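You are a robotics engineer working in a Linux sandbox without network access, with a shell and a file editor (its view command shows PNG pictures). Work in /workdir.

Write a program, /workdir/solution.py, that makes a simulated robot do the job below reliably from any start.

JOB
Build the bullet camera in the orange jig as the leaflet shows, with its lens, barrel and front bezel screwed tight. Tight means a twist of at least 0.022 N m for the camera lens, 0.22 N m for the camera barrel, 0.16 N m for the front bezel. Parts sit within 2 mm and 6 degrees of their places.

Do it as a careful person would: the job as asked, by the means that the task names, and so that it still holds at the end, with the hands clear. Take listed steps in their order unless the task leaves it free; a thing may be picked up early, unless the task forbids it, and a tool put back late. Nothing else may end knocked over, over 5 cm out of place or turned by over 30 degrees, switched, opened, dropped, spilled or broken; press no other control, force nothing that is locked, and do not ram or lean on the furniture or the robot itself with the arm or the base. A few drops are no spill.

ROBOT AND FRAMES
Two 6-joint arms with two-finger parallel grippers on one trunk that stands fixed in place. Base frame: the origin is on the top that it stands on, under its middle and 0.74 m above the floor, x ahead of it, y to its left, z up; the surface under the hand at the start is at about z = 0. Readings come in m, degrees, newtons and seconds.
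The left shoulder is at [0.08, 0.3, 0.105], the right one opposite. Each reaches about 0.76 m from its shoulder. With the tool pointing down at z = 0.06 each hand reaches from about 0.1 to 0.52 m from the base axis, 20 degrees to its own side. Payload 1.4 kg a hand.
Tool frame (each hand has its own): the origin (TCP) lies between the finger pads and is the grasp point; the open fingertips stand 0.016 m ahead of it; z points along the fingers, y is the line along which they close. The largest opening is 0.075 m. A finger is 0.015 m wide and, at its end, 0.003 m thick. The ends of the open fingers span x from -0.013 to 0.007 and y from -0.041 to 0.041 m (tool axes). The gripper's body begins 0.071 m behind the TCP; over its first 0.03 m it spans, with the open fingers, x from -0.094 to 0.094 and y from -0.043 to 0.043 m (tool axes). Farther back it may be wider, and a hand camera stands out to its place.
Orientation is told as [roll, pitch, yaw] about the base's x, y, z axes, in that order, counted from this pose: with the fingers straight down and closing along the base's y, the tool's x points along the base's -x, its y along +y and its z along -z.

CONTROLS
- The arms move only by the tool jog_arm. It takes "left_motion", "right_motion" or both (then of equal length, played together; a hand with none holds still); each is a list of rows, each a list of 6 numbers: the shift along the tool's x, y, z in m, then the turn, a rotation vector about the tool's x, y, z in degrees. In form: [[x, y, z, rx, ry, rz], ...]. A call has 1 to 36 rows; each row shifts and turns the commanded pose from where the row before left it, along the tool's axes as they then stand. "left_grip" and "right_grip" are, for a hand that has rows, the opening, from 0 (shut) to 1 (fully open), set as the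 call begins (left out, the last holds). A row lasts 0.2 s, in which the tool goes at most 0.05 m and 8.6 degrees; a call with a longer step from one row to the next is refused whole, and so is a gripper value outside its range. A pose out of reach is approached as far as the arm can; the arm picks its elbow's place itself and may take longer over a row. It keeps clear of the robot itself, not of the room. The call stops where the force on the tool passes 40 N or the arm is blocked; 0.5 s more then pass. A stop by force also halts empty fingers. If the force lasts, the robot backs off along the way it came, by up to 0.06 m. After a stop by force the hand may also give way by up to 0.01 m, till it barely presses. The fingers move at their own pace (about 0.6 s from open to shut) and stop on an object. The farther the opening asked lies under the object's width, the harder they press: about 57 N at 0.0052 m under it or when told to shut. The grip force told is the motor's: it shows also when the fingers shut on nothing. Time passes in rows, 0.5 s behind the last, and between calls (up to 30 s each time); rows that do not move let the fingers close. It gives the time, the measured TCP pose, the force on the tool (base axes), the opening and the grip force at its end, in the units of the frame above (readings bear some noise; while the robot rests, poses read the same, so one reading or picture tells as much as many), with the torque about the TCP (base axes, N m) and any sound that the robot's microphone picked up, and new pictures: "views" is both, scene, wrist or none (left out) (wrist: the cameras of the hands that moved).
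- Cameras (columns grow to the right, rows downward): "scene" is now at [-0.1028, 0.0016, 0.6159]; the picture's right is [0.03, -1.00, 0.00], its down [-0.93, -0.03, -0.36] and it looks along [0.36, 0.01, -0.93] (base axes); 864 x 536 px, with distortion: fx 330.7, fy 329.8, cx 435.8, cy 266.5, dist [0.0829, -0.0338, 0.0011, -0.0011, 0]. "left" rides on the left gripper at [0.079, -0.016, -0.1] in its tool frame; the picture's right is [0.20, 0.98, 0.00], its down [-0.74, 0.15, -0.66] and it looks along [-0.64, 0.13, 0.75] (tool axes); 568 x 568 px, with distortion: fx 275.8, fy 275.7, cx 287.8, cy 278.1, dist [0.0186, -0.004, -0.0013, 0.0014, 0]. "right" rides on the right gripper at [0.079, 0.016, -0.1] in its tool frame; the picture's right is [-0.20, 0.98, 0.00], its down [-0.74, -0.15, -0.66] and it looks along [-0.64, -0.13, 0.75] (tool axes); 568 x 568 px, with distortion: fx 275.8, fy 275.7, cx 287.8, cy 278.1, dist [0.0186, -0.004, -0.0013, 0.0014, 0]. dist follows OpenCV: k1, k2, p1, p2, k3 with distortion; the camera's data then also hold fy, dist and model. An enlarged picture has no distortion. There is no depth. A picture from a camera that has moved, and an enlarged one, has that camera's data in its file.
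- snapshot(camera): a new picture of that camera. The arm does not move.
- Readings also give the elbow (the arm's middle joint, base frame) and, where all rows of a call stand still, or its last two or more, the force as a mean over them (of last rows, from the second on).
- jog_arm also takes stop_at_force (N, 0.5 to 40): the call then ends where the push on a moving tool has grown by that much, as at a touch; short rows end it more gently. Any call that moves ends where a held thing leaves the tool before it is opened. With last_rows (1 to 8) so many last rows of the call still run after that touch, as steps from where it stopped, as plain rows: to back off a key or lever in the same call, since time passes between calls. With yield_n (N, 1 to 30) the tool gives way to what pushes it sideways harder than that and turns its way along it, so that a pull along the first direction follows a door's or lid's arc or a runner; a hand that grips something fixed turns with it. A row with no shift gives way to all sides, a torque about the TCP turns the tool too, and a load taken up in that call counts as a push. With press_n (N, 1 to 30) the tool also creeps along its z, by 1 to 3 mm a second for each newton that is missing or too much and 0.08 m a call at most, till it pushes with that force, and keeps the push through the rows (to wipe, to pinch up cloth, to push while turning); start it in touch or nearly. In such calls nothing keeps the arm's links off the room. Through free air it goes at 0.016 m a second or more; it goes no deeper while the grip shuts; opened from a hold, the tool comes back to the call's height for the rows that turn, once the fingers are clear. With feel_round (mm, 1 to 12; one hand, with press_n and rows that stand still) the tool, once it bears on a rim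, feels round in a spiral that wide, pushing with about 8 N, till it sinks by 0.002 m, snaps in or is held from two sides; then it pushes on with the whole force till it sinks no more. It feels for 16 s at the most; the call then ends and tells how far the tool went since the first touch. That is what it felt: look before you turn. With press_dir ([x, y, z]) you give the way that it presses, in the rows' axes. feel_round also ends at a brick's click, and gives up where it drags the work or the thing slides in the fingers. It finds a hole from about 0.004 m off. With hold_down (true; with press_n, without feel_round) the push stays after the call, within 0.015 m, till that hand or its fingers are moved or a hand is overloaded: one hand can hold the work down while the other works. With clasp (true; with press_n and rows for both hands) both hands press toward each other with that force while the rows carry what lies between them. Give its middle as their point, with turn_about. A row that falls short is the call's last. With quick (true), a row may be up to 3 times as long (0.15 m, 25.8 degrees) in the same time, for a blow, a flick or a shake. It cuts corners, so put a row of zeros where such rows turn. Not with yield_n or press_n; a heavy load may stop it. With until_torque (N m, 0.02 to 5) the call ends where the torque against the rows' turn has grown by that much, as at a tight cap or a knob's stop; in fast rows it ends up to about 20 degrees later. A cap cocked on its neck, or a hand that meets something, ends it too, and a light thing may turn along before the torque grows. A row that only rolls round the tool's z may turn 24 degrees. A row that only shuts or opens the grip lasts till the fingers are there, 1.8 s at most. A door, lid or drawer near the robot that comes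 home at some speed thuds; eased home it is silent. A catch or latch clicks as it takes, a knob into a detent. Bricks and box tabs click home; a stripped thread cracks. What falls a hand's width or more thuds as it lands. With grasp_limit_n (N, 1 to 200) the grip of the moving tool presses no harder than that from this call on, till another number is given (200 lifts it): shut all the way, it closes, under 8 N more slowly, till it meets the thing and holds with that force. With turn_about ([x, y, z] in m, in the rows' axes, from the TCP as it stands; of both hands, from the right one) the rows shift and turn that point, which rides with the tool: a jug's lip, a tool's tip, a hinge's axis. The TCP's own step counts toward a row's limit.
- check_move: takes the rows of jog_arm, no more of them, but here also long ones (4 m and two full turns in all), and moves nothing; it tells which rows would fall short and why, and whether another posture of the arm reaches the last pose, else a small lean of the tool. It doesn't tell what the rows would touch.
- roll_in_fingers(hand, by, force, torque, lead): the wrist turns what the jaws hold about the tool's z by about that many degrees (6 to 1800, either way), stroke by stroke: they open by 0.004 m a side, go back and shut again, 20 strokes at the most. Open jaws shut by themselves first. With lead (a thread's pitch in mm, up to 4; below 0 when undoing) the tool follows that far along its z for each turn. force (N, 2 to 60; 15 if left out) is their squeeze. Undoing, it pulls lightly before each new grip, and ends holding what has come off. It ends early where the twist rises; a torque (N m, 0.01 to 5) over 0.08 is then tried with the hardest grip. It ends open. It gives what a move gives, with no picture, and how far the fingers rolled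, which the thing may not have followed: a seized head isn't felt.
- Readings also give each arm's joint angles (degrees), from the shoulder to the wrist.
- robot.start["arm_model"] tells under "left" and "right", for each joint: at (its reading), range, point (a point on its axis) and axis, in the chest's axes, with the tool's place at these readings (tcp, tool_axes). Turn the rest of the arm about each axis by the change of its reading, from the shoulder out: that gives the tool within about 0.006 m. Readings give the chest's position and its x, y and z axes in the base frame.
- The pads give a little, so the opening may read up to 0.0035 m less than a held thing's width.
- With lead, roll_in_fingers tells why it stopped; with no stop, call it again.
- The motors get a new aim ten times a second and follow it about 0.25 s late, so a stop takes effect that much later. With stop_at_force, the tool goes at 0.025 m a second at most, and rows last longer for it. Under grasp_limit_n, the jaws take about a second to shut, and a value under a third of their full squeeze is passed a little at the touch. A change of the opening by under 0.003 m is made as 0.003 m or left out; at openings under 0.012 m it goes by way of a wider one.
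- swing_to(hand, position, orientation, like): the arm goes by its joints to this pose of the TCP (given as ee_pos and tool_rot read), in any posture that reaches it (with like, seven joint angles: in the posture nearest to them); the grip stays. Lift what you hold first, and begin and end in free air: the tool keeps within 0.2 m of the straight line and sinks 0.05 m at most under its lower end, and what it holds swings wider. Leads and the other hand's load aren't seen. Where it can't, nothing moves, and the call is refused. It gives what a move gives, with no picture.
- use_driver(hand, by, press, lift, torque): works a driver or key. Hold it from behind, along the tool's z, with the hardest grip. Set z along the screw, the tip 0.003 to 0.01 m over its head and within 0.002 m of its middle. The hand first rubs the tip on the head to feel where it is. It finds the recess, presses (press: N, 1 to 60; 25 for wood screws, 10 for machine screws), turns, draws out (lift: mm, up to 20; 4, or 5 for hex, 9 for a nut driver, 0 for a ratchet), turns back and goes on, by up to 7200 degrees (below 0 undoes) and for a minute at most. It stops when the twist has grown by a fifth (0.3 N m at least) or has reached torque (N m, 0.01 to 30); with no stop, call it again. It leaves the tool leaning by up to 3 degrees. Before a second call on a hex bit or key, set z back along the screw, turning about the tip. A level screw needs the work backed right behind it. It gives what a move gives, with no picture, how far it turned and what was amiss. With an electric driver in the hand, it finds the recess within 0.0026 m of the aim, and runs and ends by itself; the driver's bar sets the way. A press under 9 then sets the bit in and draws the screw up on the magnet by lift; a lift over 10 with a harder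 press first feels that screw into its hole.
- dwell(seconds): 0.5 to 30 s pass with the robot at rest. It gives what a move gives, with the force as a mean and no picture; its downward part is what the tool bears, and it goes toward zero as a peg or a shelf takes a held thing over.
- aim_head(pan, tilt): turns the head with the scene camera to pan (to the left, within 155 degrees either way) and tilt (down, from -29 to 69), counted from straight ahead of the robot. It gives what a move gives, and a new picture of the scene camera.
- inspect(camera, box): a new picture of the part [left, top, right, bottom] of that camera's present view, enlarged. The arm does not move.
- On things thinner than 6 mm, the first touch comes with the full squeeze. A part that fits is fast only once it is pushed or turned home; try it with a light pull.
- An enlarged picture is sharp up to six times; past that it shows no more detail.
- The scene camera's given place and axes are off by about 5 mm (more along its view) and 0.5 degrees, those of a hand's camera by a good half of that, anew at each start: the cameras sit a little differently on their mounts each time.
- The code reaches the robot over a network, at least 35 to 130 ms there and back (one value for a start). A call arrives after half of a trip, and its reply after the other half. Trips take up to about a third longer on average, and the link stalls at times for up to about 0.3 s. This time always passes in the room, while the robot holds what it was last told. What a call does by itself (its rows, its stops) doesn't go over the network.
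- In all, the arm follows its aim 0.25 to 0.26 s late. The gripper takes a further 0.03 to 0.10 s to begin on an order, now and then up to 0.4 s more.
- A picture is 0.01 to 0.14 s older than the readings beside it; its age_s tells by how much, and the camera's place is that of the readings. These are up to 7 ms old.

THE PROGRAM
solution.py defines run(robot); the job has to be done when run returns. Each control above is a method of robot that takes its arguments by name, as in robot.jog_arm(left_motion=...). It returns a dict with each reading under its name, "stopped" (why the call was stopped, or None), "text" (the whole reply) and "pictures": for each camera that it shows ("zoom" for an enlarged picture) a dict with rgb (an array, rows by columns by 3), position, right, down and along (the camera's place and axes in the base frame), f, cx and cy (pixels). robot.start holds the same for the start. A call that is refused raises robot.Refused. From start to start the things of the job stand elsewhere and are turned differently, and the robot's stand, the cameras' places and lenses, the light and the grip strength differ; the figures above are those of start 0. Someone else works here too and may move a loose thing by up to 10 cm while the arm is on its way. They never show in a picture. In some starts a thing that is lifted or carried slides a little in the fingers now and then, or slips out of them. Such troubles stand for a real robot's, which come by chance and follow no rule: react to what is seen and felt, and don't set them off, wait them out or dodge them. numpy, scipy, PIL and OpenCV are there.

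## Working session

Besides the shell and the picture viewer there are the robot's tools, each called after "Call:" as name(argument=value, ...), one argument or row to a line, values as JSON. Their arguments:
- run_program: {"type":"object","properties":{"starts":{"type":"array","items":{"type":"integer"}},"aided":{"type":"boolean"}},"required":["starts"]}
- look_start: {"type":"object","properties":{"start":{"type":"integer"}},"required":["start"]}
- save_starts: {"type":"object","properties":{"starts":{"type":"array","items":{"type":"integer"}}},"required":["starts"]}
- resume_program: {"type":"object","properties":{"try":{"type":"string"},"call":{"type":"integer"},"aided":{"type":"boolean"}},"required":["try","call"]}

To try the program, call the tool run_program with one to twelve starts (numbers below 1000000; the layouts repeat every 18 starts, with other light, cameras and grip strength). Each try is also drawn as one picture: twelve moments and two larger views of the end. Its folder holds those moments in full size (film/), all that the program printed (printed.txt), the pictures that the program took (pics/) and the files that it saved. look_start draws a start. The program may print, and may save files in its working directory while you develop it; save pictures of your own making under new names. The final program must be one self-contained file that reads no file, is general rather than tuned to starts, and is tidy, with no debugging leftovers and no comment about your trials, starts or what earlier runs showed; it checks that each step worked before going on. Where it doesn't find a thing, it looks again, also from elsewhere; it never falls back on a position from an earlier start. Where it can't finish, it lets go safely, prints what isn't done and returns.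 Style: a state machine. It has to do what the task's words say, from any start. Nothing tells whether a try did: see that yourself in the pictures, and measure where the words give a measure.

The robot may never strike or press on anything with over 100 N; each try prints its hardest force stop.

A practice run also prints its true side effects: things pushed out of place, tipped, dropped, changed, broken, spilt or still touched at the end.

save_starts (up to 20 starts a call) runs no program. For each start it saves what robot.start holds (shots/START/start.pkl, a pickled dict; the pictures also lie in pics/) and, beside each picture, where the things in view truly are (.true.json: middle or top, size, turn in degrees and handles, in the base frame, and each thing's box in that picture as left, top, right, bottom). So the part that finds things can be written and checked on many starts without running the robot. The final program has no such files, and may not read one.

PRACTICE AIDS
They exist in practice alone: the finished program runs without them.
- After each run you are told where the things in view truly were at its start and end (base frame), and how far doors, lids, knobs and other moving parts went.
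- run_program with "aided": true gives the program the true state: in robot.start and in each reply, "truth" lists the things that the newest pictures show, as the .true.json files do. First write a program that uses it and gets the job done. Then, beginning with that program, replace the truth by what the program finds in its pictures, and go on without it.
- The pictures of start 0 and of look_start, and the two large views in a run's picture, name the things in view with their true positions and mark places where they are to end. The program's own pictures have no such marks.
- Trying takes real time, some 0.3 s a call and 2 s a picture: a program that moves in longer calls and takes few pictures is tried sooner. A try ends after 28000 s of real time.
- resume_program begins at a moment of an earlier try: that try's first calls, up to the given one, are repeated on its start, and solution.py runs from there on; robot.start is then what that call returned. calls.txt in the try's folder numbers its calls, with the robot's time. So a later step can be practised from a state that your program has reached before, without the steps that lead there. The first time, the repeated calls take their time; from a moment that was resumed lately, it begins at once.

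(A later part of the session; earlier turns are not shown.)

```bash
cd /workdir; cat src/j_job.py
```

```text
class Pilot(Planner):
    """Takes the hands through the air."""
    PARKED = np.array([75, -10, 105, 82, 0, 0]) * DEG

    def other(self, hand):
        return next(other for other in self.scene.hands if other is not hand)

    def parked(self, hand):
        return self.PARKED * [hand.outward, 1, 1, 1, 1, 1]

    def park(self, hand):
        goal = hand.arm.true_pose(self.parked(hand))
        if norm(hand.error(goal)) > 10:
            self.travel(hand, goal, has_way=False)

    def travel(self, hand, goal, has_way=True):
        """Takes a hand to a pose. If it has the right of way, the other hand, when empty, makes room."""
        other = self.other(hand)
        yielding = [other] if has_way and not other.load else []
        for path in islice(self.routes(hand, goal, self.scene.solids(hand, hand.load, *yielding) + [TABLE]), 3):
            if yielding and self.clearance(hand, path, other.solids()).min() < 25:
                self.park(other)
            if hand.can_follow(path):
                hand.expect_no(hand.follow(path, rest=2))
                hand.trim(0.35)
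                return
            if yielding:
                self.park(other)
        hand.troubles.append(goal)
        raise NoWay(f"no free way was found for the {hand.side} hand")

    def go_and_see(self, hand, things, distance, **wishes):
        """Takes a hand to where its camera sees the things; tells whether there was a way."""
        for pose in self.viewpoints(hand, things, distance, **wishes)[:5]:
            with suppress(NoWay):
                if norm(hand.error(pose)) > 1:
                    self.travel(hand, pose)
                return True
        return False

    def withdraw(self, hand, height):
        """Takes a hand straight up, till it is clear of this height."""
        tool = hand.pose
        rise = self.raised(hand, tool, height)[2, 3] - tool[2, 3]
        steps = lift(np.linspace(0, rise, 2 + int(rise / 10))[1:])
        return hand.glide(*(self.raised(hand, step @ tool, -np.inf) for step in steps), pace=7, rest=2)

    def scout(self, thing):
        """Seeks a thing with the hands' cameras, first where the head can't see; tells whether it was found."""
        scene = self.scene
        solids = scene.solids(thing)
        spots = table_grid(15) + 8 * Z
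        spots = spots[np.min([shape.distance(apply(inv(pose), spots)) for shape, pose in solids], axis=0) > 4]
        plain = in_sight(spots, scene.head.pose[:3, 3], solids)
        spots = spots[np.argsort(norm(spots - thing.middle) + 200 * plain)]
        for _ in range(12):
            spot = spots[0]
            hand = min(scene.hands, key=lambda hand: norm(spot - hand.arm.foot))
            thing.unknown.value[:] = shift(spot)
            unseen = norm(spots - spot) > 40
            if self.go_and_see(hand, [thing], 260):
                view = hand.camera.look(spot + 110 * np.array([X, -X, Y, -Y]))
                if scene.find(thing, hand.camera, [view], thorough=True, rival=0.5):
                    return True
                unseen &= ~view.clear(apply(inv(view.pose), spots), scene.solids(thing))
            spots = spots[unseen]
            if not len(spots):
                break
        return False


# ---------------------------------------------------------------- the job

@dataclass
class Thread:
    pitch: float
    squeeze: float  # newtons with which it is run down, so that the fingers slip when it is home
    torque: float   # N m to which it is tightened: what is asked, and a margin for the wrist's friction
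    TURNS = 3


@dataclass
class Step:
    """One part's place in the camera, with the heights of its foot in the tail cap's axes."""
    kind: Kind
    guides: tuple           # what is looked at to put it there; it is centred on the first
    entry: float            # where it first meets what is there
    release: float          # where the fingers let go
    seat: float             # where it is home
    x: float = 0
    thread: Thread = None


STEPS = (Step(CAP, (JIG,), 8, 0, 0),
         Step(RING, (CAP,), 39, 36.2, 23.2),
         Step(POWER, (CAP,), 77, 40, 39),
         Step(BRASS, (CAP, POWER), 77, 40.6, 40.6, x=-17),
         Step(BRASS, (CAP, POWER), 77, 40.6, 40.6, x=17),
         Step(SENSOR, (CAP, POWER), 77, 53, 53),
         Step(LENS, (SENSOR,), 66.6, 63.2, 60.2, thread=Thread(1, 12, 0.08)),
         Step(NYLON, (SENSOR,), 77, 63.5, 54.5, x=-17),
         Step(NYLON, (SENSOR,), 77, 63.5, 54.5, x=17),
         Step(DIODES, (SENSOR, LENS), 90, 68.3, 68.3),
         Step(HOOD, (LENS, DIODES), 90, 74, 74),
         Step(BARREL, (DIODES, CAP), 92, 31.2, 26.7, thread=Thread(1.5, 5, 0.45)),
         Step(BEZEL, (BARREL,), 92, 89.4, 84.9, thread=Thread(1.5, 5, 0.33)))
POCKET_FLOOR = 10
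BUILDING_SPACE = Shape().box((18, 13), 10, 22).tube(31, 21.5, 110)


class Job:
    """The state machine. Each state is a method that gives the next state, or None at the end."""
    SETBACKS_A_STEP = 12

    def __init__(self, robot):
        self.scene = Scene(robot)
        self.pilot = Pilot(self.scene)
        self.fitted = []
        self.setbacks = 0
        self.part = self.move = None
        self.hand = self.scene.hands[0]
        self.making_room = False
        self.turned = 0

    def run(self):
        state = self.begin
        while state:
            try:
                state = state()
            except Setback as setback:
                print(f"Setback: {setback}.")
                self.hand.troubles.append(self.hand.pose)
                state = self.recover
            if state in (self.recover, self.set_aside):
                self.setbacks += 1
                if self.setbacks > self.SETBACKS_A_STEP:
                    state = self.finish

    # ------------------------------------------------------------ what the states share

    @property
    def step(self):
        return STEPS[len(self.fitted)]

    @property
    def guides(self):
        return [self.scene.the(kind) for kind in self.step.guides]

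    @property
    def loose(self):
        return [thing for thing in self.scene.things if thing.kind.grip and thing not in self.fitted]

    def goal(self, height):
        """The pose of the step's part with its foot at this height of the camera."""
        if self.step.kind is CAP:
            return self.scene.the(JIG).pose @ lift(POCKET_FLOOR + height)
        base = self.scene.the(CAP).pose
        base = base @ turn(Z, 0 if base[0, 1] > 0 else np.pi)
        centre = apply(inv(base), self.guides[0].middle)[0]
        return base @ shift([centre[0] + self.step.x, centre[1], height])

    def holding(self, goal):
        """The tool pose that puts the held part at the goal, in the turn nearest to its present one."""
        twist, symmetry = yaw_of(inv(goal) @ self.part.pose), self.part.kind.symmetry
        if symmetry:
            twist = np.round(twist * symmetry / (2 * np.pi)) * 2 * np.pi / symmetry
        return goal @ turn(Z, twist) @ inv(self.part.unknown.value)

    def sits_at(self, lowest, highest):
        """Whether the part sits straight in its place, with its foot between these heights."""
        miss = inv(self.goal(0)) @ self.part.pose
        return lowest - 3 < miss[2, 3] < highest + 1.6 and norm(miss[:2, 3]) < 3 and tilt_of(miss) < 5 * DEG

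    def sits(self):
        return self.sits_at(self.step.seat, self.step.release if self.step.thread else self.step.seat)

    def allow_for_play(self):
        """Allows for the tail cap having shifted in its pocket."""
        if self.fitted:
            self.fitted[0].unknown.loosen(spread(0.7, 0.05, 0.1, 1))

    def look_at_work(self, least=0.35):
        """Measures the part and its guides with both hands' cameras; tells whether the part was seen."""
        scene, things = self.scene, [*self.guides, self.part]
        seen = scene.look(self.hand.camera, *things, least=least)[-1]
        watcher = self.pilot.other(self.hand).camera
        if watcher.faces(self.part.middle):
            return scene.look(watcher, *things, least=least)[-1] or seen
        return scene.look(scene.head.camera, *things, wary=True)[-1] or seen

    def open_fingers(self):
        self.hand.grip(2 * (self.part.kind.grip[0] + PLAY))

    def lower(self, tool):
        """Lowers the hand in short steps to the tool pose; gives how far above it the hand was held up."""
        hand = self.hand
        heights = np.linspace(hand.error(tool)[2], 0, 2 + int(abs(hand.error(tool)[2]) / 3.5))
        for height in heights[1:]:
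            before = hand.error(tool)[2]
            stopped = hand.glide(lift(height) @ tool, pace=1.8, rest=1)
            above = hand.error(tool)[2]
            if stopped or above > max(height + 3, before - 1.5):
                break
        return hand.error(tool)[2]

    def plan(self):
        """The move that takes the part to its place, or out of the way."""
        step, pilot = self.step, self.pilot
        if self.making_room:
            moves = (pilot.move(self.part, spot, 10, any_turn=True) for spot in pilot.resting_places(self.part))
        else:
            moves = [pilot.move(self.part, self.goal(step.release), step.entry + 5 - step.release)]
        return next((move for move in moves if move.hand), None)

    # ------------------------------------------------------------ getting ready

    def begin(self):
        for hand in self.scene.hands:
            hand.follow(np.array([hand.joints, self.pilot.parked(hand)]))
        self.scene.head.aim(0, 58)
        self.scene.survey()
        return self.choose

    def calibrate(self):
        """Shows a hand's camera the fixtures from several sides, which reveals the arm's errors."""
        scene, hand = self.scene, self.hand
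        jig = scene.the(JIG)
        boards = [scene.the(kind) for kind in (RIBBED_BOARD, PEG_BOARD) if scene.the(kind).found]
        board = min(boards or [jig], key=lambda thing: norm(thing.middle - hand.arm.foot))
        fingers = sightings = 0
        hand.grip(50)
        for thing, distance, swing in (jig, 270, 0), (board, 250, -50), (board, 230, 50), (jig, 210, 70), (jig, 210, -70):
            direction = apply(turn(Z, swing * DEG), unit(hand.arm.foot - thing.middle))[0] + 2 * Z
            if self.pilot.go_and_see(hand, [thing], distance, direction=direction):
                fingers += fingers < 2 and scene.look_at_fingers(hand)
                doubt = scene.belief.doubt(hand.camera.guess().inverse() @ thing.guess())
                sightings += bool(scene.look(hand.camera, thing, margin=8 + 2 * np.sqrt(np.trace(doubt[:3, :3])))[0])
        self.pilot.park(hand)
        if sightings < 3 or not fingers:
            raise Setback(f"the {hand.side} arm could not be calibrated")
        hand.calibrated = True
        return self.choose

    def choose(self):
        """Decides what is to be done next."""
        scene = self.scene
        if len(self.fitted) == len(STEPS):
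            return self.finish
        self.part = scene.the(JIG)
        if not self.part.found:
            return self.search
        for self.hand in scene.hands:
            if not self.hand.calibrated:
                return self.calibrate
        site = [(BUILDING_SPACE, self.part.pose)]
        self.part = min((part for part in self.loose if part.kind is self.step.kind),
                        key=lambda part: (not part.found, norm(part.middle - self.goal(0)[:3, 3])))
        if not self.part.found:
            return self.search
        obstacles = [part for part in self.loose
                     if part.found and part is not self.part and gap(part.shape, part.pose, site) < 1]
        self.making_room = bool(obstacles)
        self.part = max(obstacles, key=lambda part: part.top, default=self.part)
        return self.approach

    def search(self):
        for hand in self.scene.hands:
            self.pilot.park(hand)
        self.scene.survey()
        if not self.part.found and not self.pilot.scout(self.part):
            self.part.mistaken_at.clear()
            raise Setback(f"the {self.part.kind.name} was not found")
        return self.choose

    # ------------------------------------------------------------ fetching a part

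    def approach(self):
        """Brings a hand over the part and looks at it closely."""
        part, before = self.part, self.part.pose
        self.move = self.plan()
        if not self.move and not self.making_room:
            self.making_room = True
            self.move = self.plan()
        if self.move:
            self.hand = self.move.hand
            self.pilot.travel(self.hand, self.pilot.raised(self.hand, part.pose @ self.move.grasp, part.top + 15))
            self.open_fingers()
        else:
            self.hand = min(self.scene.hands, key=lambda hand: norm(part.middle - hand.arm.foot))
            self.pilot.go_and_see(self.hand, [part], 180)
        if not self.scene.examine(self.hand.camera, part):
            part.lose()
            part.mistaken_at.append(part.middle)
            raise Setback(f"the {part.kind.name} is not where it was")
        if part.kind is self.step.kind and self.sits():
            return self.seated
        if norm(np.diff(apply(np.array([before, part.pose]), part.shape.skin), axis=0)).max() > 6:
            raise Setback(f"the {part.kind.name} lies otherwise than it seemed to")
        if not self.move:
            raise Setback(f"there is no way to take the {part.kind.name}")
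        return self.grasp

    def grasp(self):
        scene, hand, part = self.scene, self.hand, self.part
        hand.settle(self.pilot.raised(hand, part.pose @ self.move.grasp, part.top + 5), 1)
        if not scene.look(hand.camera, part)[0]:
            raise Setback(f"the {part.kind.name} has moved")
        tool = part.pose @ self.move.grasp
        hand.glide(lift(min(15, hand.error(tool)[2])) @ tool, pace=5)
        if self.lower(tool) > 3:
            raise Setback(f"the fingers did not get round the {part.kind.name}")
        hand.settle(tool, 0.7, 2)
        hand.grip(0, part.kind.squeeze)
        if not hand.grips(part):
            raise Setback(f"the fingers missed the {part.kind.name}")
        scene.take_in_hand(hand, part)
        return self.lift

    def lift(self):
        hand, part = self.hand, self.part
        rises = np.arange(22, 80, 5)
        free = gap(part.shape, lift(rises) @ part.pose, self.scene.solids(part, *self.scene.hands)) > 6
        hand.expect_no(self.pilot.withdraw(hand, part.pose[2, 3] + rises[free.argmax()]))
        if not self.scene.look(hand.camera, part, least=0.35)[0] or not hand.grips(part):
            raise Setback(f"the {part.kind.name} is not in the fingers as it should be")
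        return self.set_aside if self.making_room else self.carry

    def set_aside(self):
        """Puts the held part on the table."""
        hand, part, pilot = self.hand, self.part, self.pilot
        tool = pilot.putting_down(hand)
        pilot.travel(hand, pilot.raised(hand, tool, 12))
        self.lower(pilot.raised(hand, tool, 0))
        self.open_fingers()
        hand.load = None
        part.pass_to(None, spread(1, 2, 2, 2))
        pilot.withdraw(hand, part.top + 15)
        if not self.scene.examine(hand.camera, part):
            part.lose()
        print(f"The {part.kind.name} was set aside.")
        return self.choose

    # ------------------------------------------------------------ fitting a part

    def carry(self):
        """Brings the part over its place, and the other hand's camera beside it."""
        hand, part, step, pilot = self.hand, self.part, self.step, self.pilot
        tool = self.move.goal @ inv(part.unknown.value)
        if not pilot.can_place(hand, tool, step.entry + 3 - step.release):
            return self.set_aside
        pilot.travel(hand, pilot.raised(hand, tool, max(thing.top for thing in self.fitted + self.guides) + 8))
        self.scene.look(hand.camera, *self.guides, part, least=0.35)
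        hand.expect_no(hand.glide(self.holding(self.goal(step.entry + 4)), pace=5))
        pilot.go_and_see(pilot.other(hand), [self.guides[0], part], 250,
                         avoid=hand.camera.guess().pose[:3, 3] - part.middle)
        return self.insert

    def insert(self):
        """Lowers the part to its place; where it is held up, it is lifted, measured and tried again."""
        hand, part, step = self.hand, self.part, self.step
        press = 1 if step.thread or step.release == step.seat else 0
        for attempt in range(5):
            aside = shift(apply(turn(Z, 2.4 * attempt), 0.7 * max(0, attempt - 1) * X)[0])
            if not self.look_at_work():
                raise Setback(f"the {part.kind.name} is not seen in the fingers")
            hand.settle(aside @ self.holding(self.goal(step.entry + 1.5)), 0.8)
            self.scene.look(hand.camera, *self.guides, part, least=0.35)
            hand.settle(aside @ self.holding(self.goal(step.entry + 1.5)))
            if self.lower(aside @ self.holding(self.goal(step.release - press))) < 2 + press or not hand.grips(part):
                return self.let_go
            hand.glide(self.holding(self.goal(step.entry + 3)), pace=3, rest=1)
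            self.allow_for_play()
            part.loosen(spread(0.3, 1, 2, 0.5))
        raise Setback(f"the {part.kind.name} does not go on")

    def let_go(self):
        hand, part, step = self.hand, self.part, self.step
        self.open_fingers()
        hand.load = None
        fall = 0 if step.thread else (inv(self.goal(step.seat)) @ part.pose)[2, 3]
        part.pass_to(self.fitted[0] if self.fitted else self.guides[0], spread(0.7, 2 + abs(fall) / 3, 1.5, 1.5))
        part.unknown.value[:] = lift(-fall) @ part.unknown.value
        return self.check

    def check(self):
        """Lifts the hand off, and makes sure that the part sits."""
        self.allow_for_play()
        self.pilot.withdraw(self.hand, max(thing.top for thing in self.fitted + [self.part]) + 20)
        if not self.look_at_work(least=0.5) or not self.sits():
            raise Setback(f"the {self.part.kind.name} does not sit in its place")
        return self.seated

    def seated(self):
        if self.step.thread and not (self.part.tight and self.sits_at(self.step.seat, self.step.seat)):
            return self.reach_for_thread
        print(f"The {self.part.kind.name} is {'tight' if self.step.thread else 'in place'}.")
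        self.fitted.append(self.part)
        self.setbacks = 0
        for hand in self.scene.hands:
            hand.troubles.clear()
        return self.choose

    # ------------------------------------------------------------ screwing

    def arc(self, hand):
        """The longest row of upright tool poses, clockwise round the part, that a hand can pass through."""
        part = self.part
        axis = shift(part.middle) @ shift(-self.goal(0)[:3, 3]) @ self.goal(-part.shape.middle[2])
        tools = axis @ grasps(part.kind)[0, 0, 0] @ turn(Z, np.arange(0, 360, 5) * DEG)
        free = hand.arm.slack(lift([[0], [4]]) @ tools).min(0) > DEG
        order = np.roll(np.arange(len(tools)), -free.argmin())
        row = max(np.split(order, np.flatnonzero(~free[order])), key=len)[1:]
        return tools[row[max(0, len(row) - 41) // 2:][:41]]

    def reach_for_thread(self):
        """Puts the open fingers of the better placed hand round the part."""
        part, pilot = self.part, self.pilot
        self.hand = hand = max(self.scene.hands, key=lambda hand: len(self.arc(hand)) + 3 * (hand is self.hand))
        if len(self.arc(hand)) < 6:
            raise Setback(f"no hand can turn the {part.kind.name}")
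        pilot.park(pilot.other(hand))
        pilot.travel(hand, pilot.raised(hand, max(self.arc(hand), key=hand.arm.slack), part.top + 12))
        self.open_fingers()
        if not self.scene.look(hand.camera, *self.guides, part)[-1] or not self.sits():
            raise Setback(f"the {part.kind.name} has left its place")
        tool = min(self.arc(hand), key=lambda tool: abs(yaw_of(inv(hand.pose) @ tool)))
        hand.settle(pilot.raised(hand, tool, part.top + 4), 1)
        hand.expect_no(hand.glide(pilot.raised(hand, lift(8) @ tool, 0), tool, pace=4, rest=1))
        part.tight, self.turned = False, 0
        return self.run_down

    def swing_back(self):
        """Turns the open hand back to the start of its arc, and gives the arc."""
        hand, arc = self.hand, self.arc(self.hand)
        way = hand.joints_for(arc[::-1])
        way = way[way[:, 5] <= max(hand.joints[5], way[-1, 5])]
        hand.expect_no(hand.follow(np.vstack([hand.aimed_joints, way]), pace=8, rest=1))
        hand.settle(arc[0], 0.7, 2)
        return arc

    def grip_to_turn(self, force):
        self.hand.grip(0, force)
        if not self.hand.grips(self.part):
            raise Setback(f"the fingers missed the {self.part.kind.name}")

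    def run_down(self):
        """One stroke with a light grip, which ends early if the thread gets stiff."""
        hand, part, thread = self.hand, self.part, self.step.thread
        arc = self.swing_back()
        self.grip_to_turn(thread.squeeze)
        way = hand.joints_for(lift(-np.linspace(0, 1.2, len(arc))) @ arc)
        stiff = hand.follow(np.vstack([hand.aimed_joints, way]), pace=8, rest=1, until_torque=min(0.08, thread.torque * 0.6))
        if not hand.grips(part):
            raise Setback(f"the {part.kind.name} has left the fingers")
        turns = (yaw_of(inv(arc[0]) @ hand.pose) + 0.1) % (2 * np.pi) / (2 * np.pi)
        self.turned += turns
        part.unknown.value[2, 3] = max(self.step.seat, part.unknown.value[2, 3] - thread.pitch * turns)
        self.open_fingers()
        return self.tighten if stiff or self.turned > thread.TURNS + 0.2 else self.run_down

    def tighten(self):
        """Turns on in small steps with a firm grip, bearing down, till the wrist feels the torque twice."""
        hand, part, thread = self.hand, self.part, self.step.thread
        start = self.swing_back()[0]
        twists = []
        for angle in np.arange(1, 21) * 2 * DEG:
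            if len(twists) == 3:
                self.grip_to_turn(30 if thread.torque > 0.2 else 20)
            hand.expect_no(hand.glide(lift(-1.5 * (len(twists) >= 3)) @ start @ turn(Z, angle), rest=2))
            twists.append(hand.reading("wrist_torque")[2])
            felt = np.array(twists[3:]) - np.mean(twists[:3])
            part.tight = len(felt) > 1 and felt[-2:].min() > thread.torque
            if part.tight or len(felt) > 6 and felt[-3:].mean() < 0.4 * thread.torque:
                break
        self.open_fingers()
        self.turned += 0.25
        if part.tight:
            part.loosen(spread(0.3, 1.5, 0.5, 0))
            return self.check
        if self.turned > 3 * thread.TURNS:
            raise Setback(f"the {part.kind.name} does not get tight")
        return self.run_down

    # ------------------------------------------------------------ trouble, and the end

    def recover(self):
        """Sorts out what the hand holds, and takes up the work again."""
        hand, part = self.hand, self.part
        self.allow_for_play()
        if hand.load:
            hand.grip(0, part.kind.squeeze)
            at_work = self.fitted and norm((part.middle - self.goal(0)[:3, 3])[:2]) < 8
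            if hand.grips(part):
                part.loosen(spread(1, 2, 4, 1))
                self.making_room |= self.setbacks % 3 == 0
                return self.lift
            if at_work and not self.making_room:
                return self.let_go
            hand.load = None
            part.lose()
        hand.grip(hand.opening + 2 * PLAY * (hand.reading("grip_force") > 1))
        self.pilot.withdraw(hand, 125)
        hand.trim(0.8)
        return self.choose

    def finish(self):
        """Puts down what is held, takes the hands clear and reports."""
        if self.hand.load:
            with suppress(Setback):
                self.pilot.withdraw(self.hand, 125)
                self.set_aside()
        for hand in self.hand, self.pilot.other(self.hand):
            with suppress(Setback):
                hand.grip(hand.opening + 2 * PLAY)
                self.pilot.park(hand)
        undone = [step.kind.name for step in STEPS[len(self.fitted):]]
        print(f"Not done: {', '.join(undone)}." if undone else "The camera is built.")


def run(robot):
    Job(robot).run()
```

```bash
cd /workdir; cat src/b1_shape.py src/b2_kinds.py src/h_scene.py
```

```text
# ---------------------------------------------------------------- shapes

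class Shape:
    """A thing's edges, solids and colours in its own axes, z up from its foot."""

    def __init__(self, roughness=0.2):
        self.roughness = roughness
        self.edges = np.zeros((0, 2, 3))
        self.skin = np.zeros((0, 3))
        self.flanks, self.tubes, self.hulls, self.paints = [], [], [], []

    @cached_property
    def middle(self):
        return (self.skin.min(0) + self.skin.max(0)) / 2

    @cached_property
    def radius(self):
        return norm(self.skin - self.middle).max()

    @cached_property
    def height(self):
        return self.skin[:, 2].max()

    @staticmethod
    def ring(radius, z, at=(0, 0), count=16):
        angle = np.arange(count) * 2 * np.pi / count
        return np.c_[at[0] + radius * np.cos(angle), at[1] + radius * np.sin(angle), np.full(count, z)]

    def _add_edges(self, points, stretches):
        self.edges = np.concatenate([self.edges, np.stack(np.broadcast_arrays(points, stretches), 1)])
        return self

    def circle(self, radius, z, at=(0, 0), count=48):
        stretch = 2 * np.pi * radius / max(count, 1)
        return self._add_edges(self.ring(radius, z, at, count), np.cross(Z, self.ring(stretch, 0, count=count)))

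    def line(self, corners, count=8):
        for start, end in zip(np.array(corners[:-1], float), np.array(corners[1:], float)):
            self._add_edges(start + np.linspace(0.1, 0.9, count)[:, None] * (end - start),
                            (end - start) / max(count, 1))
        return self

    def rectangle(self, half, z, at=(0, 0), count=8):
        signs = (1, 1), (-1, 1), (-1, -1), (1, -1), (1, 1)
        return self.line([(at[0] + a * half[0], at[1] + b * half[1], z) for a, b in signs], count)

    def tube(self, radius, low, high, bore=0, at=(0, 0), rims=(48, 48), flank=6):
        """An upright tube, with so many edge points on its two rims and on each flank."""
        for z, count in zip((low, high), rims):
            for rim in filter(None, (radius, bore)):
                self.circle(rim, z, at, count)
        self.tubes.append((np.array(at), radius, bore, low, high))
        if flank:
            levels = low + (high - low) * np.linspace(0.1, 0.9, flank)
            self.flanks.append((np.array(at), radius, levels, Z * (high - low) / flank))
        levels = np.linspace(low, high, 2 + int((high - low) / max(6, radius / 2)))
        self.skin = np.vstack([self.skin] + [self.ring(radius, z, at, 4 * int(2 + radius / 5)) for z in levels])
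        return self

    def sleeve(self, radius, low, high, bore=0, bevel=0.4):
        """A tube with chamfered rims."""
        self.tube(radius, low + bevel, high - bevel, bore, rims=(40, 40), flank=6 if high - low > 8 else 1)
        return self.tube(radius - bevel, low, high, bore and bore + bevel, rims=(24, 24), flank=0)

    def hull(self, corners):
        """A convex solid without edges to look for."""
        self.hulls.append(np.unique(ConvexHull(corners).equations.round(4), axis=0))
        self.skin = np.vstack([self.skin, corners])
        return self

    def box(self, half, low, high, at=(0, 0), rims=(8, 8)):
        self.rectangle(half, low, at, rims[0]).rectangle(half, high, at, rims[1])
        return self.hull([(at[0] + a * half[0], at[1] + b * half[1], z)
                          for a in (-1, 0, 1) for b in (-1, 0, 1) for z in (low, high)])

    def paint(self, colour, *rings):
        """Notes the colour that the thing has on these rings of (radius, z)."""
        self.paints.append((colour, np.vstack([self.ring(*ring) for ring in rings])))
        return self

    def outline(self, eye):
        """The edge points that are seen from eye, and the stretch of edge that each stands for."""
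        edges = [self.edges]
        for at, radius, levels, stretch in self.flanks:
            toward = eye[:2] - at
            spread = np.arccos(min(1, radius / norm(toward)))
            for angle in np.arctan2(toward[1], toward[0]) + np.array([spread, -spread]):
                points = [*(at + radius * np.array([np.cos(angle), np.sin(angle)])), 0] + levels[:, None] * Z
                edges.append(np.stack(np.broadcast_arrays(points, stretch), 1))
        edges = np.concatenate(edges)
        return edges[~self.hides(edges[:, 0], eye)].transpose(1, 0, 2)

    def hides(self, points, eye, grow=-0.12):
        """Which of the points the solids, grown by so much, hide from eye."""
        rays = eye - points + 1e-9
        hidden = np.zeros(len(points), bool)
        a = (rays[:, :2] ** 2).sum(1)
        for at, radius, bore, low, high in self.tubes:
            b, c = ((points[:, :2] - at) * rays[:, :2]).sum(1), ((points[:, :2] - at) ** 2).sum(1)
            ends = (np.array([[low - grow], [high + grow]]) - points[:, 2]) / rays[:, 2]
            root = np.sqrt(np.maximum(b * b - a * (c - (radius + grow) ** 2), 0))
            enter = np.maximum(np.maximum(ends.min(0), 0), (-b - root) / a)
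            leave = np.minimum(np.minimum(ends.max(0), 1), (-b + root) / a)
            widest = np.maximum(enter * (a * enter + 2 * b), leave * (a * leave + 2 * b)) + c
            hidden |= (leave > enter) & ((widest > (bore - grow) ** 2) | (bore == 0))
        for planes in self.hulls:
            if (planes @ [*eye, 1]).max() < 12:
                continue  # A camera's own housing hides nothing.
            rate = rays @ planes[:, :3].T
            meet = (grow - planes[:, 3] - points @ planes[:, :3].T) / rate
            hidden |= np.where(rate > 0, meet, 1).min(1) > np.where(rate < 0, meet, 0).max(1)
        return hidden

    def distance(self, points):
        """How far the points are at least from the solids; below zero inside."""
        result = np.full(points.shape[:-1], np.inf)
        for at, radius, bore, low, high in self.tubes:
            out = norm(points[..., :2] - at)
            across = np.maximum(out - radius, bore - out) if bore else out - radius
            along = np.maximum(low - points[..., 2], points[..., 2] - high)
            result = np.minimum(result, np.maximum(across, along))
        for planes in self.hulls:
            result = np.minimum(result, (points @ planes[:, :3].T + planes[:, 3]).max(-1))
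        return result


def gap(shape, poses, solids):
    """The least distance, up to 30, between the shape at each of the poses and the (shape, pose) solids."""
    stack = poses.reshape(-1, 4, 4)
    result = np.full(len(stack), 30.0)
    middles = apply(stack, shape.middle[None])[:, 0]
    for other, pose in solids:
        near = other.distance(apply(inv(pose), middles)) < shape.radius + result
        near[near] = shape.distance(apply(inv(stack[near]) @ pose, other.middle[None])[:, 0]) < other.radius + 30
        if near.any():
            relative = inv(pose) @ stack[near]
            result[near] = np.min([result[near], other.distance(apply(relative, shape.skin)).min(1),
                                   shape.distance(apply(inv(relative), other.skin)).min(1)], axis=0)
    return result.reshape(poses.shape[:-2])


def in_sight(points, eye, solids):
    """Which of the points none of the (shape, pose) solids hides from eye."""
    result = np.ones(len(points), bool)
    rays = unit(points - eye)
    for shape, pose in solids:
        toward = pose[:3, :3] @ shape.middle + pose[:3, 3] - eye
        near = result & (toward @ toward - (rays @ toward) ** 2 < shape.radius ** 2)
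        if near.any():
            result[near] = ~shape.hides(apply(inv(pose), points[near]), apply(inv(pose), eye)[0], grow=0.4)
    return result


RODS = (-17, 0), (17, 0)


def jig_shape():
    shape = Shape().box((55, 40), 0, 6, rims=(12, 12)).box((30.3, 24.2), 6, 10, rims=(12, 0))
    shape.rectangle((30.3, 24.2), 18, count=12).rectangle((19.3, 14.9), 18, count=4)
    for a in (-1, 1):
        shape.box((6.4, 24.2), 10, 18, (a * 23.8, 0), (0, 0)).box((30.3, 5.4), 10, 18, (0, a * 18.7), (0, 0))
        for b in (-1, 1):
            shape.circle(3.6, 6, (a * 46.8, b * 31.4), 8)
    return shape.paint("orange", (22.5, 18))


def ribbed_board_shape():
    shape = Shape().box((85, 80), 0, 8, rims=(20, 20))
    for x, y, apart, half in (-44, 42, 15, 26), (44, 42, 12, 15), (44, -42, 12, 15), (-44, -42, 12, 15):
        for side in (-1, 1):
            shape.box((2.5, half), 8, 16, (x + side * apart, y), (0, 3))
    return shape.paint("wood", (75, 8), (25, 8))


def peg_board_shape():
    shape = Shape().box((75, 45), 0, 8, rims=(20, 20)).tube(11.5, 8, 15, 7.3, (50, -24), (16, 16), 0)
    shape.tube(7.3, 8, 9, at=(50, -24), rims=(0, 0), flank=0)
    for at in (-50, -24), (-50, 24), (0, -24), (0, 24):
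        shape.tube(2, 8, 12, at=at, rims=(0, 0), flank=1)
    return shape.paint("wood", (38, 8), (15, 8))


def leaflet_shape():
    corners = [(-210, 55, 265), (-210, -96, 0), (210, -96, 0), (210, 55, 265), (-210, 55, 265)]
    return Shape().line(corners, 40).hull(corners + [(-210, 96, 0), (210, 96, 0)])


def cap_shape():
    shape = Shape().box((17.1, 12.5), 0, 13, rims=(4, 0)).sleeve(29, 13, 23).tube(24, 23, 35, rims=(24, 64))
    for at in RODS:
        shape.tube(4, 35, 39, at=at, rims=(12, 12), flank=2).tube(2, 39, 74, at=at, rims=(0, 0), flank=16)
        shape.tube(0.78, 74, 77.1, at=at, rims=(0, 8), flank=0)
    return shape.paint("pale", (10, 35), (22, 35))


def ring_shape():
    return Shape().sleeve(29, 0, 4, 25.55).paint("blue", (27.2, 4))


def board_shape(thickness=1.6, bore=0, chips=None):
    shape = Shape().tube(23, 0, thickness, bore, rims=(64, 64), flank=0)
    for at in RODS:
        shape.circle(2.5, thickness, at, 20)
    for a, b, row in product((-1, 1), (-1, 1), (-3, 0, 3)) if chips else ():
        shape.rectangle((1.65, 0.9), 2.4, (a * chips[0], b * chips[1] + row), 2)
    return shape


def power_board_shape():
    shape = board_shape(chips=(12.5, 12)).box((7, 7.7), 1.6, 10.3, (0, -6), (5, 5)).rectangle((7.3, 2.5), 10.7, (0, -6), 4)
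    shape.box((7, 4), 1.6, 10.4, (0, 11), (5, 5)).rectangle((5.5, 2.05), 10.7, (0, 11), 5)
    return shape.paint("green", (21.3, 1.6))


def sensor_board_shape():
    shape = board_shape(chips=(11, 13.5)).sleeve(9.5, 1.2, 13.6, 6.35)
    for y in (-16.5, 16.5):
        shape.rectangle((3.5, 3), 2.7, (0, y), 4)
    return shape.paint("red", (21.3, 1.6))


def diode_ring_shape():
    shape = board_shape(6, 9.73)
    for angle in np.array([30, 54, 78, 102, 126, 150]) * DEG:
        for side in (-18, 18):
            at = side * np.cos(angle), side * np.sin(angle)
            shape.tube(2.6, 6, 9.5, at=at, rims=(8, 0), flank=1).circle(1.6, 10.2, at, 6)
    return shape.paint("dark", (12, 6))


def lens_shape():
    shape = Shape().tube(5.05, 0, 0.8, rims=(24, 0), flank=0).tube(5.85, 0.8, 6, rims=(0, 0), flank=1)
    shape.tube(7.03, 6, 15, rims=(32, 0), flank=5).tube(8.27, 15, 29, rims=(16, 32), flank=10)
    shape.tube(7.43, 29, 30, rims=(0, 32), flank=0).circle(5.9, 30, count=24)
    return shape.paint("dark", (8.3, 27), (8.3, 19), (7.05, 10))


def sleeve_shape(radius, bore, height, colour):
    shape = Shape().sleeve(radius, 0, height, bore)
    return shape.paint(colour, ((radius + bore) / 2, height), (radius, 0.7 * height), (radius, 0.3 * height))


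def barrel_shape():
    shape = Shape().tube(29, 0, 57.6, 24.6, rims=(0, 0), flank=12).tube(26.1, 57, 65, 24.8, rims=(0, 48), flank=2)
    for z in 0.6, 45.8, 48.8, 57.6:
        shape.circle(29, z)
    return shape.paint("pale", (29, 30), (29, 53))


def bezel_shape():
    shape = Shape(roughness=0.45).tube(29.8, 0.2, 13.7, rims=(64, 64)).circle(22.2, 14, count=64)
    return shape.paint("dark", (26, 14), (30, 7))


FINGERTIP = 15.5


def finger_shape(opening):
    """The outlines of both fingers as the hand's own camera sees them."""
    shape = Shape()
    for side in (-1, 1):
        for corners, count in (([(5, 0, 14.9), (-4.6, 0, 14.9)], 4), ([(6.6, 0.3, 14.9), (6.6, 2, 14.9)], 2),
                               ([(-4.6, 0, 14.9), (-17.6, 0, 0), (-41, 1.65, -25)], 10),
                               ([(6.6, 3.05, 14), (6.6, 7.65, -12.2), (6.6, 15.1, -30)], 12)):
            shape.line((np.array(corners) + Y * opening / 2) * [1, side, 1], count)
    shape.skin = shape.edges[:, 0]
    return shape


@cache
def hand_shape(opening):
    """The solids of a gripper with its camera and motor."""
    shape = Shape()
    sections = [(FINGERTIP, -6, 3), (-12, -29, 7.7), (-42, -54, 19), (-71, -94, 24)]
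    for side in (-1, 1):
        rings = np.array([[(x, side * (opening / 2 + y), z) for x in (7, (7 + back) / 2, back) for y in (0, thick)]
                          for z, back, thick in sections])
        for low, high in zip(rings, rings[1:]):
            shape.hull(np.linspace(low, high, 6).reshape(-1, 3))
    camera = Shape().box((16, 34), -16, 16).skin
    shape.hull(apply(shift([88, 0, -112]) @ turn(Y, -41 * DEG), camera)).box((51, 46), -92, -71, (-44, 0), (0, 0))
    return shape.tube(32, -200, -92, at=(-44, 0), rims=(0, 0), flank=0)


@dataclass(eq=False)
class Kind:
    """A sort of thing, and for a part how it is held."""
    name: str
    shape: Shape
    symmetry: int = 0       # in how many turns about its axis it looks the same; 0: in any
    grip: tuple = ()        # radius and height where it is held, and how far the fingertips go past there
    squeeze: float = 20     # newtons
    may_lie: bool = False
    wall: float = 0         # the radius of its wall, if it is held by that


JIG = Kind("jig", jig_shape(), 2)
RIBBED_BOARD = Kind("ribbed board", ribbed_board_shape(), 1)
PEG_BOARD = Kind("peg board", peg_board_shape(), 1)
LEAFLET = Kind("leaflet", leaflet_shape(), 1)
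CAP = Kind("tail cap", cap_shape(), 2, (29, 18, 6), 30)
RING = Kind("sealing ring", ring_shape(), 0, (2, 2, 2.2), 15, wall=27)
POWER = Kind("power board", power_board_shape(), 1, (23, 0.8, 4.5))
BRASS = Kind("brass spacer", sleeve_shape(5, 2.55, 12.4, "brass"), 0, (5, 7.5, 4.5), may_lie=True)
SENSOR = Kind("sensor board", sensor_board_shape(), 2, (9.5, 9, 4.5))
LENS = Kind("camera lens", lens_shape(), 0, (8.3, 24, 5.5), may_lie=True)
NYLON = Kind("nylon spacer", sleeve_shape(5, 2.55, 14, "pale"), 0, (5, 8.5, 5), may_lie=True)
DIODES = Kind("diode ring", diode_ring_shape(), 2, (23, 3, 6))
HOOD = Kind("lens hood", sleeve_shape(12.5, 9.2, 17.3, "dark"), 0, (12.5, 12, 5), 2, may_lie=True)
BARREL = Kind("camera barrel", barrel_shape(), 0, (29, 30, 9), may_lie=True)
BEZEL = Kind("front bezel", bezel_shape(), 0, (30, 8.5, 5.5))


# ---------------------------------------------------------------- what is where

class Scene:
    """The things on the table and the robot among them, kept up to date by looking."""
    # Large and distinct things are sought first, so that they can't be taken for the small ones.
    KINDS = (LEAFLET, JIG, RIBBED_BOARD, PEG_BOARD, BARREL, CAP, RING, POWER, DIODES, SENSOR, BEZEL,
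             HOOD, LENS, BRASS, BRASS, NYLON, NYLON)

    def __init__(self, robot):
        self.link, self.belief = Link(robot), Belief()
        self.head = Head(self.link, self.belief)
        self.hands = [Hand(self.link, self.belief, side) for side in ARM_FEET]
        self.things = [Thing(self.belief, kind) for kind in self.KINDS]

    def the(self, kind):
        return next(thing for thing in self.things if thing.kind is kind)

    def solids(self, *without):
        """The (shape, pose) of everything known but these things and hands."""
        return ([TRUNK] + [solid for hand in self.hands if hand not in without for solid in hand.solids()]
                + [(thing.shape, thing.pose) for thing in self.things if thing.found and thing not in without])

    def _measure(self, view, shape, predict, others, reach=0, turnable=False):
        """Fits a shape near its predicted pose in the camera's axes; gives the fit and its noise."""
        guess = predict()
        doubt = self.belief.doubt(guess)
        reach = max(reach, 3 * np.sqrt(np.trace(doubt[:3, :3])))
        loose = 9 * doubt + spread(1, 1, 1, 1)

        def better(fit, starts):
            fits = [fit] + [view.match(shape, start, loose, others) for start in starts]
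            return max(fits, key=lambda rival: rival.score * min(1, 4 * rival.share_seen) + 0.02 * (rival is fit))

        fit = better(view.match(shape, guess.pose, loose, others),
                     [pose for _, pose in view.slide(shape, guess.pose, min(reach, 60), count=2)])
        if fit.score < 0.5 and doubt[3, 3] > (3 * DEG) ** 2:
            leans = turn(np.vstack([Shape.ring(lean * DEG, 0, count=8) for lean in (12, 24, 36)]))
            starts = [view.slide(shape, pose, min(reach, 60))[0]
                      for pose in guess.pose @ shift(shape.middle) @ leans @ shift(-shape.middle)]
            fit = better(fit, [pose for _, pose in sorted(starts, key=lambda start: -start[0])[:3]])
        if turnable and doubt[5, 5] > (0.8 * DEG) ** 2:
            fit = better(fit, fit.pose @ turn(Z, np.array([-9, -6, -3, 3, 6, 9]) * DEG))
        eye = inv(fit.pose)[:3, 3]
        noise = 4 * inv(fit.information + inv(spread(100, 100, 300, 300)))
        noise[:3, :3] += (np.outer(eye, eye) * (0.002 + 0.25 / shape.radius) ** 2
                          + np.eye(3) * (0.1 ** 2 + eye @ eye * 3e-4 ** 2))
        about_middle = adjoint(shift(shape.middle))
        return fit, noise + about_middle @ spread(0, 0, 0.2 + 8 / shape.radius, 0.2) @ about_middle.T

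    def sight(self, camera, view, thing, least=0.45, reach=0, wary=False):
        """Measures a thing in a view. Gives its score: 0 if it is not there, None if it is out of sight.

        Unless wary, a good fit far from the expected pose is taken for the thing having moved.
        """
        def predict():
            return camera.guess().inverse() @ thing.guess()

        view.pose = camera.guess().pose
        others = self.solids(thing)
        points, _, _, lengths = view.outline(thing.shape, predict().pose)
        if lengths[view.clear(apply(predict().pose, points), others)].sum() < 0.2:
            return None
        fit, noise = self._measure(view, thing.shape, predict, others, reach, thing.kind.grip and thing.kind.symmetry)
        if fit.score < least or fit.share_seen < 0.15:
            return 0
        surprise = self.belief.surprise(predict(), fit.pose, noise)
        if surprise < 5.5:
            noise *= max(1, surprise / 2.5) ** 2
        elif wary or fit.score < least + 0.1 or thing.kind is JIG:
            return 0
        else:
            thing.loosen(spread(5, 3, 5, 10) if thing.kind.grip else spread(5, 0, 0, 3))
        self.belief.observe(predict, fit.pose, noise)
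        return fit.score

    def look(self, camera, *things, margin=8, **options):
        """Takes one picture of the things and measures them; gives their scores."""
        points = np.vstack([apply(thing.pose, thing.shape.skin) for thing in things])
        view = camera.look(np.vstack([points + margin * way for way in (X, -X, Y, -Y)]))
        return [self.sight(camera, view, thing, **options) for thing in things]

    def look_at_fingers(self, hand):
        """Measures where a hand's camera sits, by the outlines of its own fingers."""
        shape = finger_shape(hand.opening)

        def predict():
            return hand.camera.mount.guess().inverse()

        view = hand.camera.look(apply(hand.pose, 1.2 * shape.skin))
        fit, noise = self._measure(view, shape, predict, ())
        if fit.score > 0.8 and self.belief.surprise(predict(), fit.pose, noise) < 5:
            self.belief.observe(predict, fit.pose, noise)
            return True
        return False

    def examine(self, camera, part):
        """Looks closely at a loose part, and round it if it is not as expected; tells whether it was seen."""
        part.loosen(spread(2, 2, 1, 2))
        score = self.look(camera, part, margin=12, reach=10)[0] or 0
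        if score < 0.65:
            around = camera.look(part.middle + (part.shape.radius + 90) * np.array([X, -X, Y, -Y]))
            if not self.find(part, camera, [around], rival=score) and not score:
                return False
        self.rest(part)
        return True

    def rest(self, part):
        """Takes a part to rest on what is just under it, and to stand upright if it nearly does."""
        pose, sure = part.pose, inv(spread(1000, 1000, 1000, 1000))
        upright = shift(part.middle) @ turn(Z, yaw_of(pose)) @ shift(-part.shape.middle)
        level = spread(1000, 1000, 0.15, 1000)
        if tilt_of(pose) < 5 * DEG and self.belief.surprise(part.guess(), upright, level) < 4:
            pose, sure = upright, inv(level)
        poses = lift(np.arange(3, -4, -0.1)) @ pose
        contact = (gap(part.shape, poses, self.solids(part, *self.hands) + [TABLE]) < 0.05).argmax()
        if contact:
            pose = poses[contact]
            sure[:3, :3] += np.outer(pose[2, :3], pose[2, :3]) / 0.4 ** 2
        self.belief.observe(part.guess, pose, inv(sure))

    def take_in_hand(self, hand, part):
        """Takes in that the pads hold a part by its middle, with its axis in their plane."""
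        part.pass_to(hand, spread(0.7, 0.4, 1, 1))
        hand.load = part
        if not part.kind.wall:
            held = part.unknown.value @ lift(part.kind.grip[1])
            point = self.belief.certain(inv(part.unknown.value) @ shift(held[:3, 3]))
            centred = shift(held[:3, 3] * [1, 0, 1]) @ turn(np.cross(held[:3, 2], -held[1, 2] * Y))
            across = np.r_[0, 0, 0, np.cross(held[:3, 2], Y)]
            sure = np.diag([1e-4, 1 / 0.2 ** 2, 1e-4, 1, 1, 1]) + np.outer(across, across) / (0.7 * DEG) ** 2
            self.belief.observe(lambda: part.unknown.guess() @ point, centred, inv(sure))

    def tiles(self):
        """Pictures from the head that cover the work area."""
        return [self.head.camera.look(np.array([[x, y - 250, 0], [x, y + 250, 0]]))
                for x in (130, 400) for y in (-340, 0, 310)]

    def find(self, thing, camera, views, thorough=False, rival=0):
        """Seeks a thing in the views and looks closely at the likeliest spots; tells whether it was found."""
        kind, solids = thing.kind, self.solids(thing)
        best = 0, None, None
        parts = [(Shape().hull(other.shape.skin), other.pose) for other in self.things
                 if other.found and other.kind.grip and other is not thing and other.shape.radius > 0.9 * kind.shape.radius]

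        def on_a_part(view, place):
            eye = view.pose[:3, 3]
            return not in_sight(np.array([2 * place - eye]), eye, parts)[0]

        spots = ((view, place) for view, place in propose(views, kind, solids, thorough)
                 if (thorough or not on_a_part(view, place))
                 and all(norm(place - wrong) > 8 for wrong in thing.mistaken_at))
        for view, place in islice(spots, 8 if thorough else 3):
            if kind is not LEAFLET:
                view = camera.look(place + (thing.shape.radius + 12) * np.array([X, -X, Y, -Y]))
            score, pose = identify(view, kind, place, solids)
            score *= 0.65 if on_a_part(view, place) else 1
            best = max(best, (score, pose, view), key=lambda hit: hit[0])
            if score > 0.6:
                break
        score, pose, view = best
        if score < max(0.45 if thorough else 0.55, rival + 0.03):
            return False
        if not kind.grip or tilt_of(pose) < 4 * DEG:
            pose = shift(pose[:3, 3]) @ turn(Z, yaw_of(pose))
        rested = rest_along_sight(view, thing.shape, pose, solids if kind.grip else ())
        thing.put(pose if rested is None else rested, spread(8, 2.5, 4, 5) if kind.grip else spread(10, 0.1, 0.05, 3))
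        self.sight(camera, view, thing, least=0.35)
        return True

    def survey(self):
        """Checks from the head that the loose things are where they were, and seeks those that aren't."""
        camera, tiles = self.head.camera, self.tiles()
        for thing in self.things:
            if thing.found and not thing.carrier and thing.kind not in (JIG, LEAFLET):
                thing.found = self.look(camera, thing)[0] != 0
        overview = None
        for thing in self.things:
            if not thing.found:
                if not thing.kind.grip:
                    overview = overview or [camera.look(np.array([[100, -450, 0], [100, 450, 0], [700, 0, 260]]))]
                views = tiles if thing.kind.grip else overview
                self.find(thing, camera, views) or self.find(thing, camera, views, thorough=True)
```

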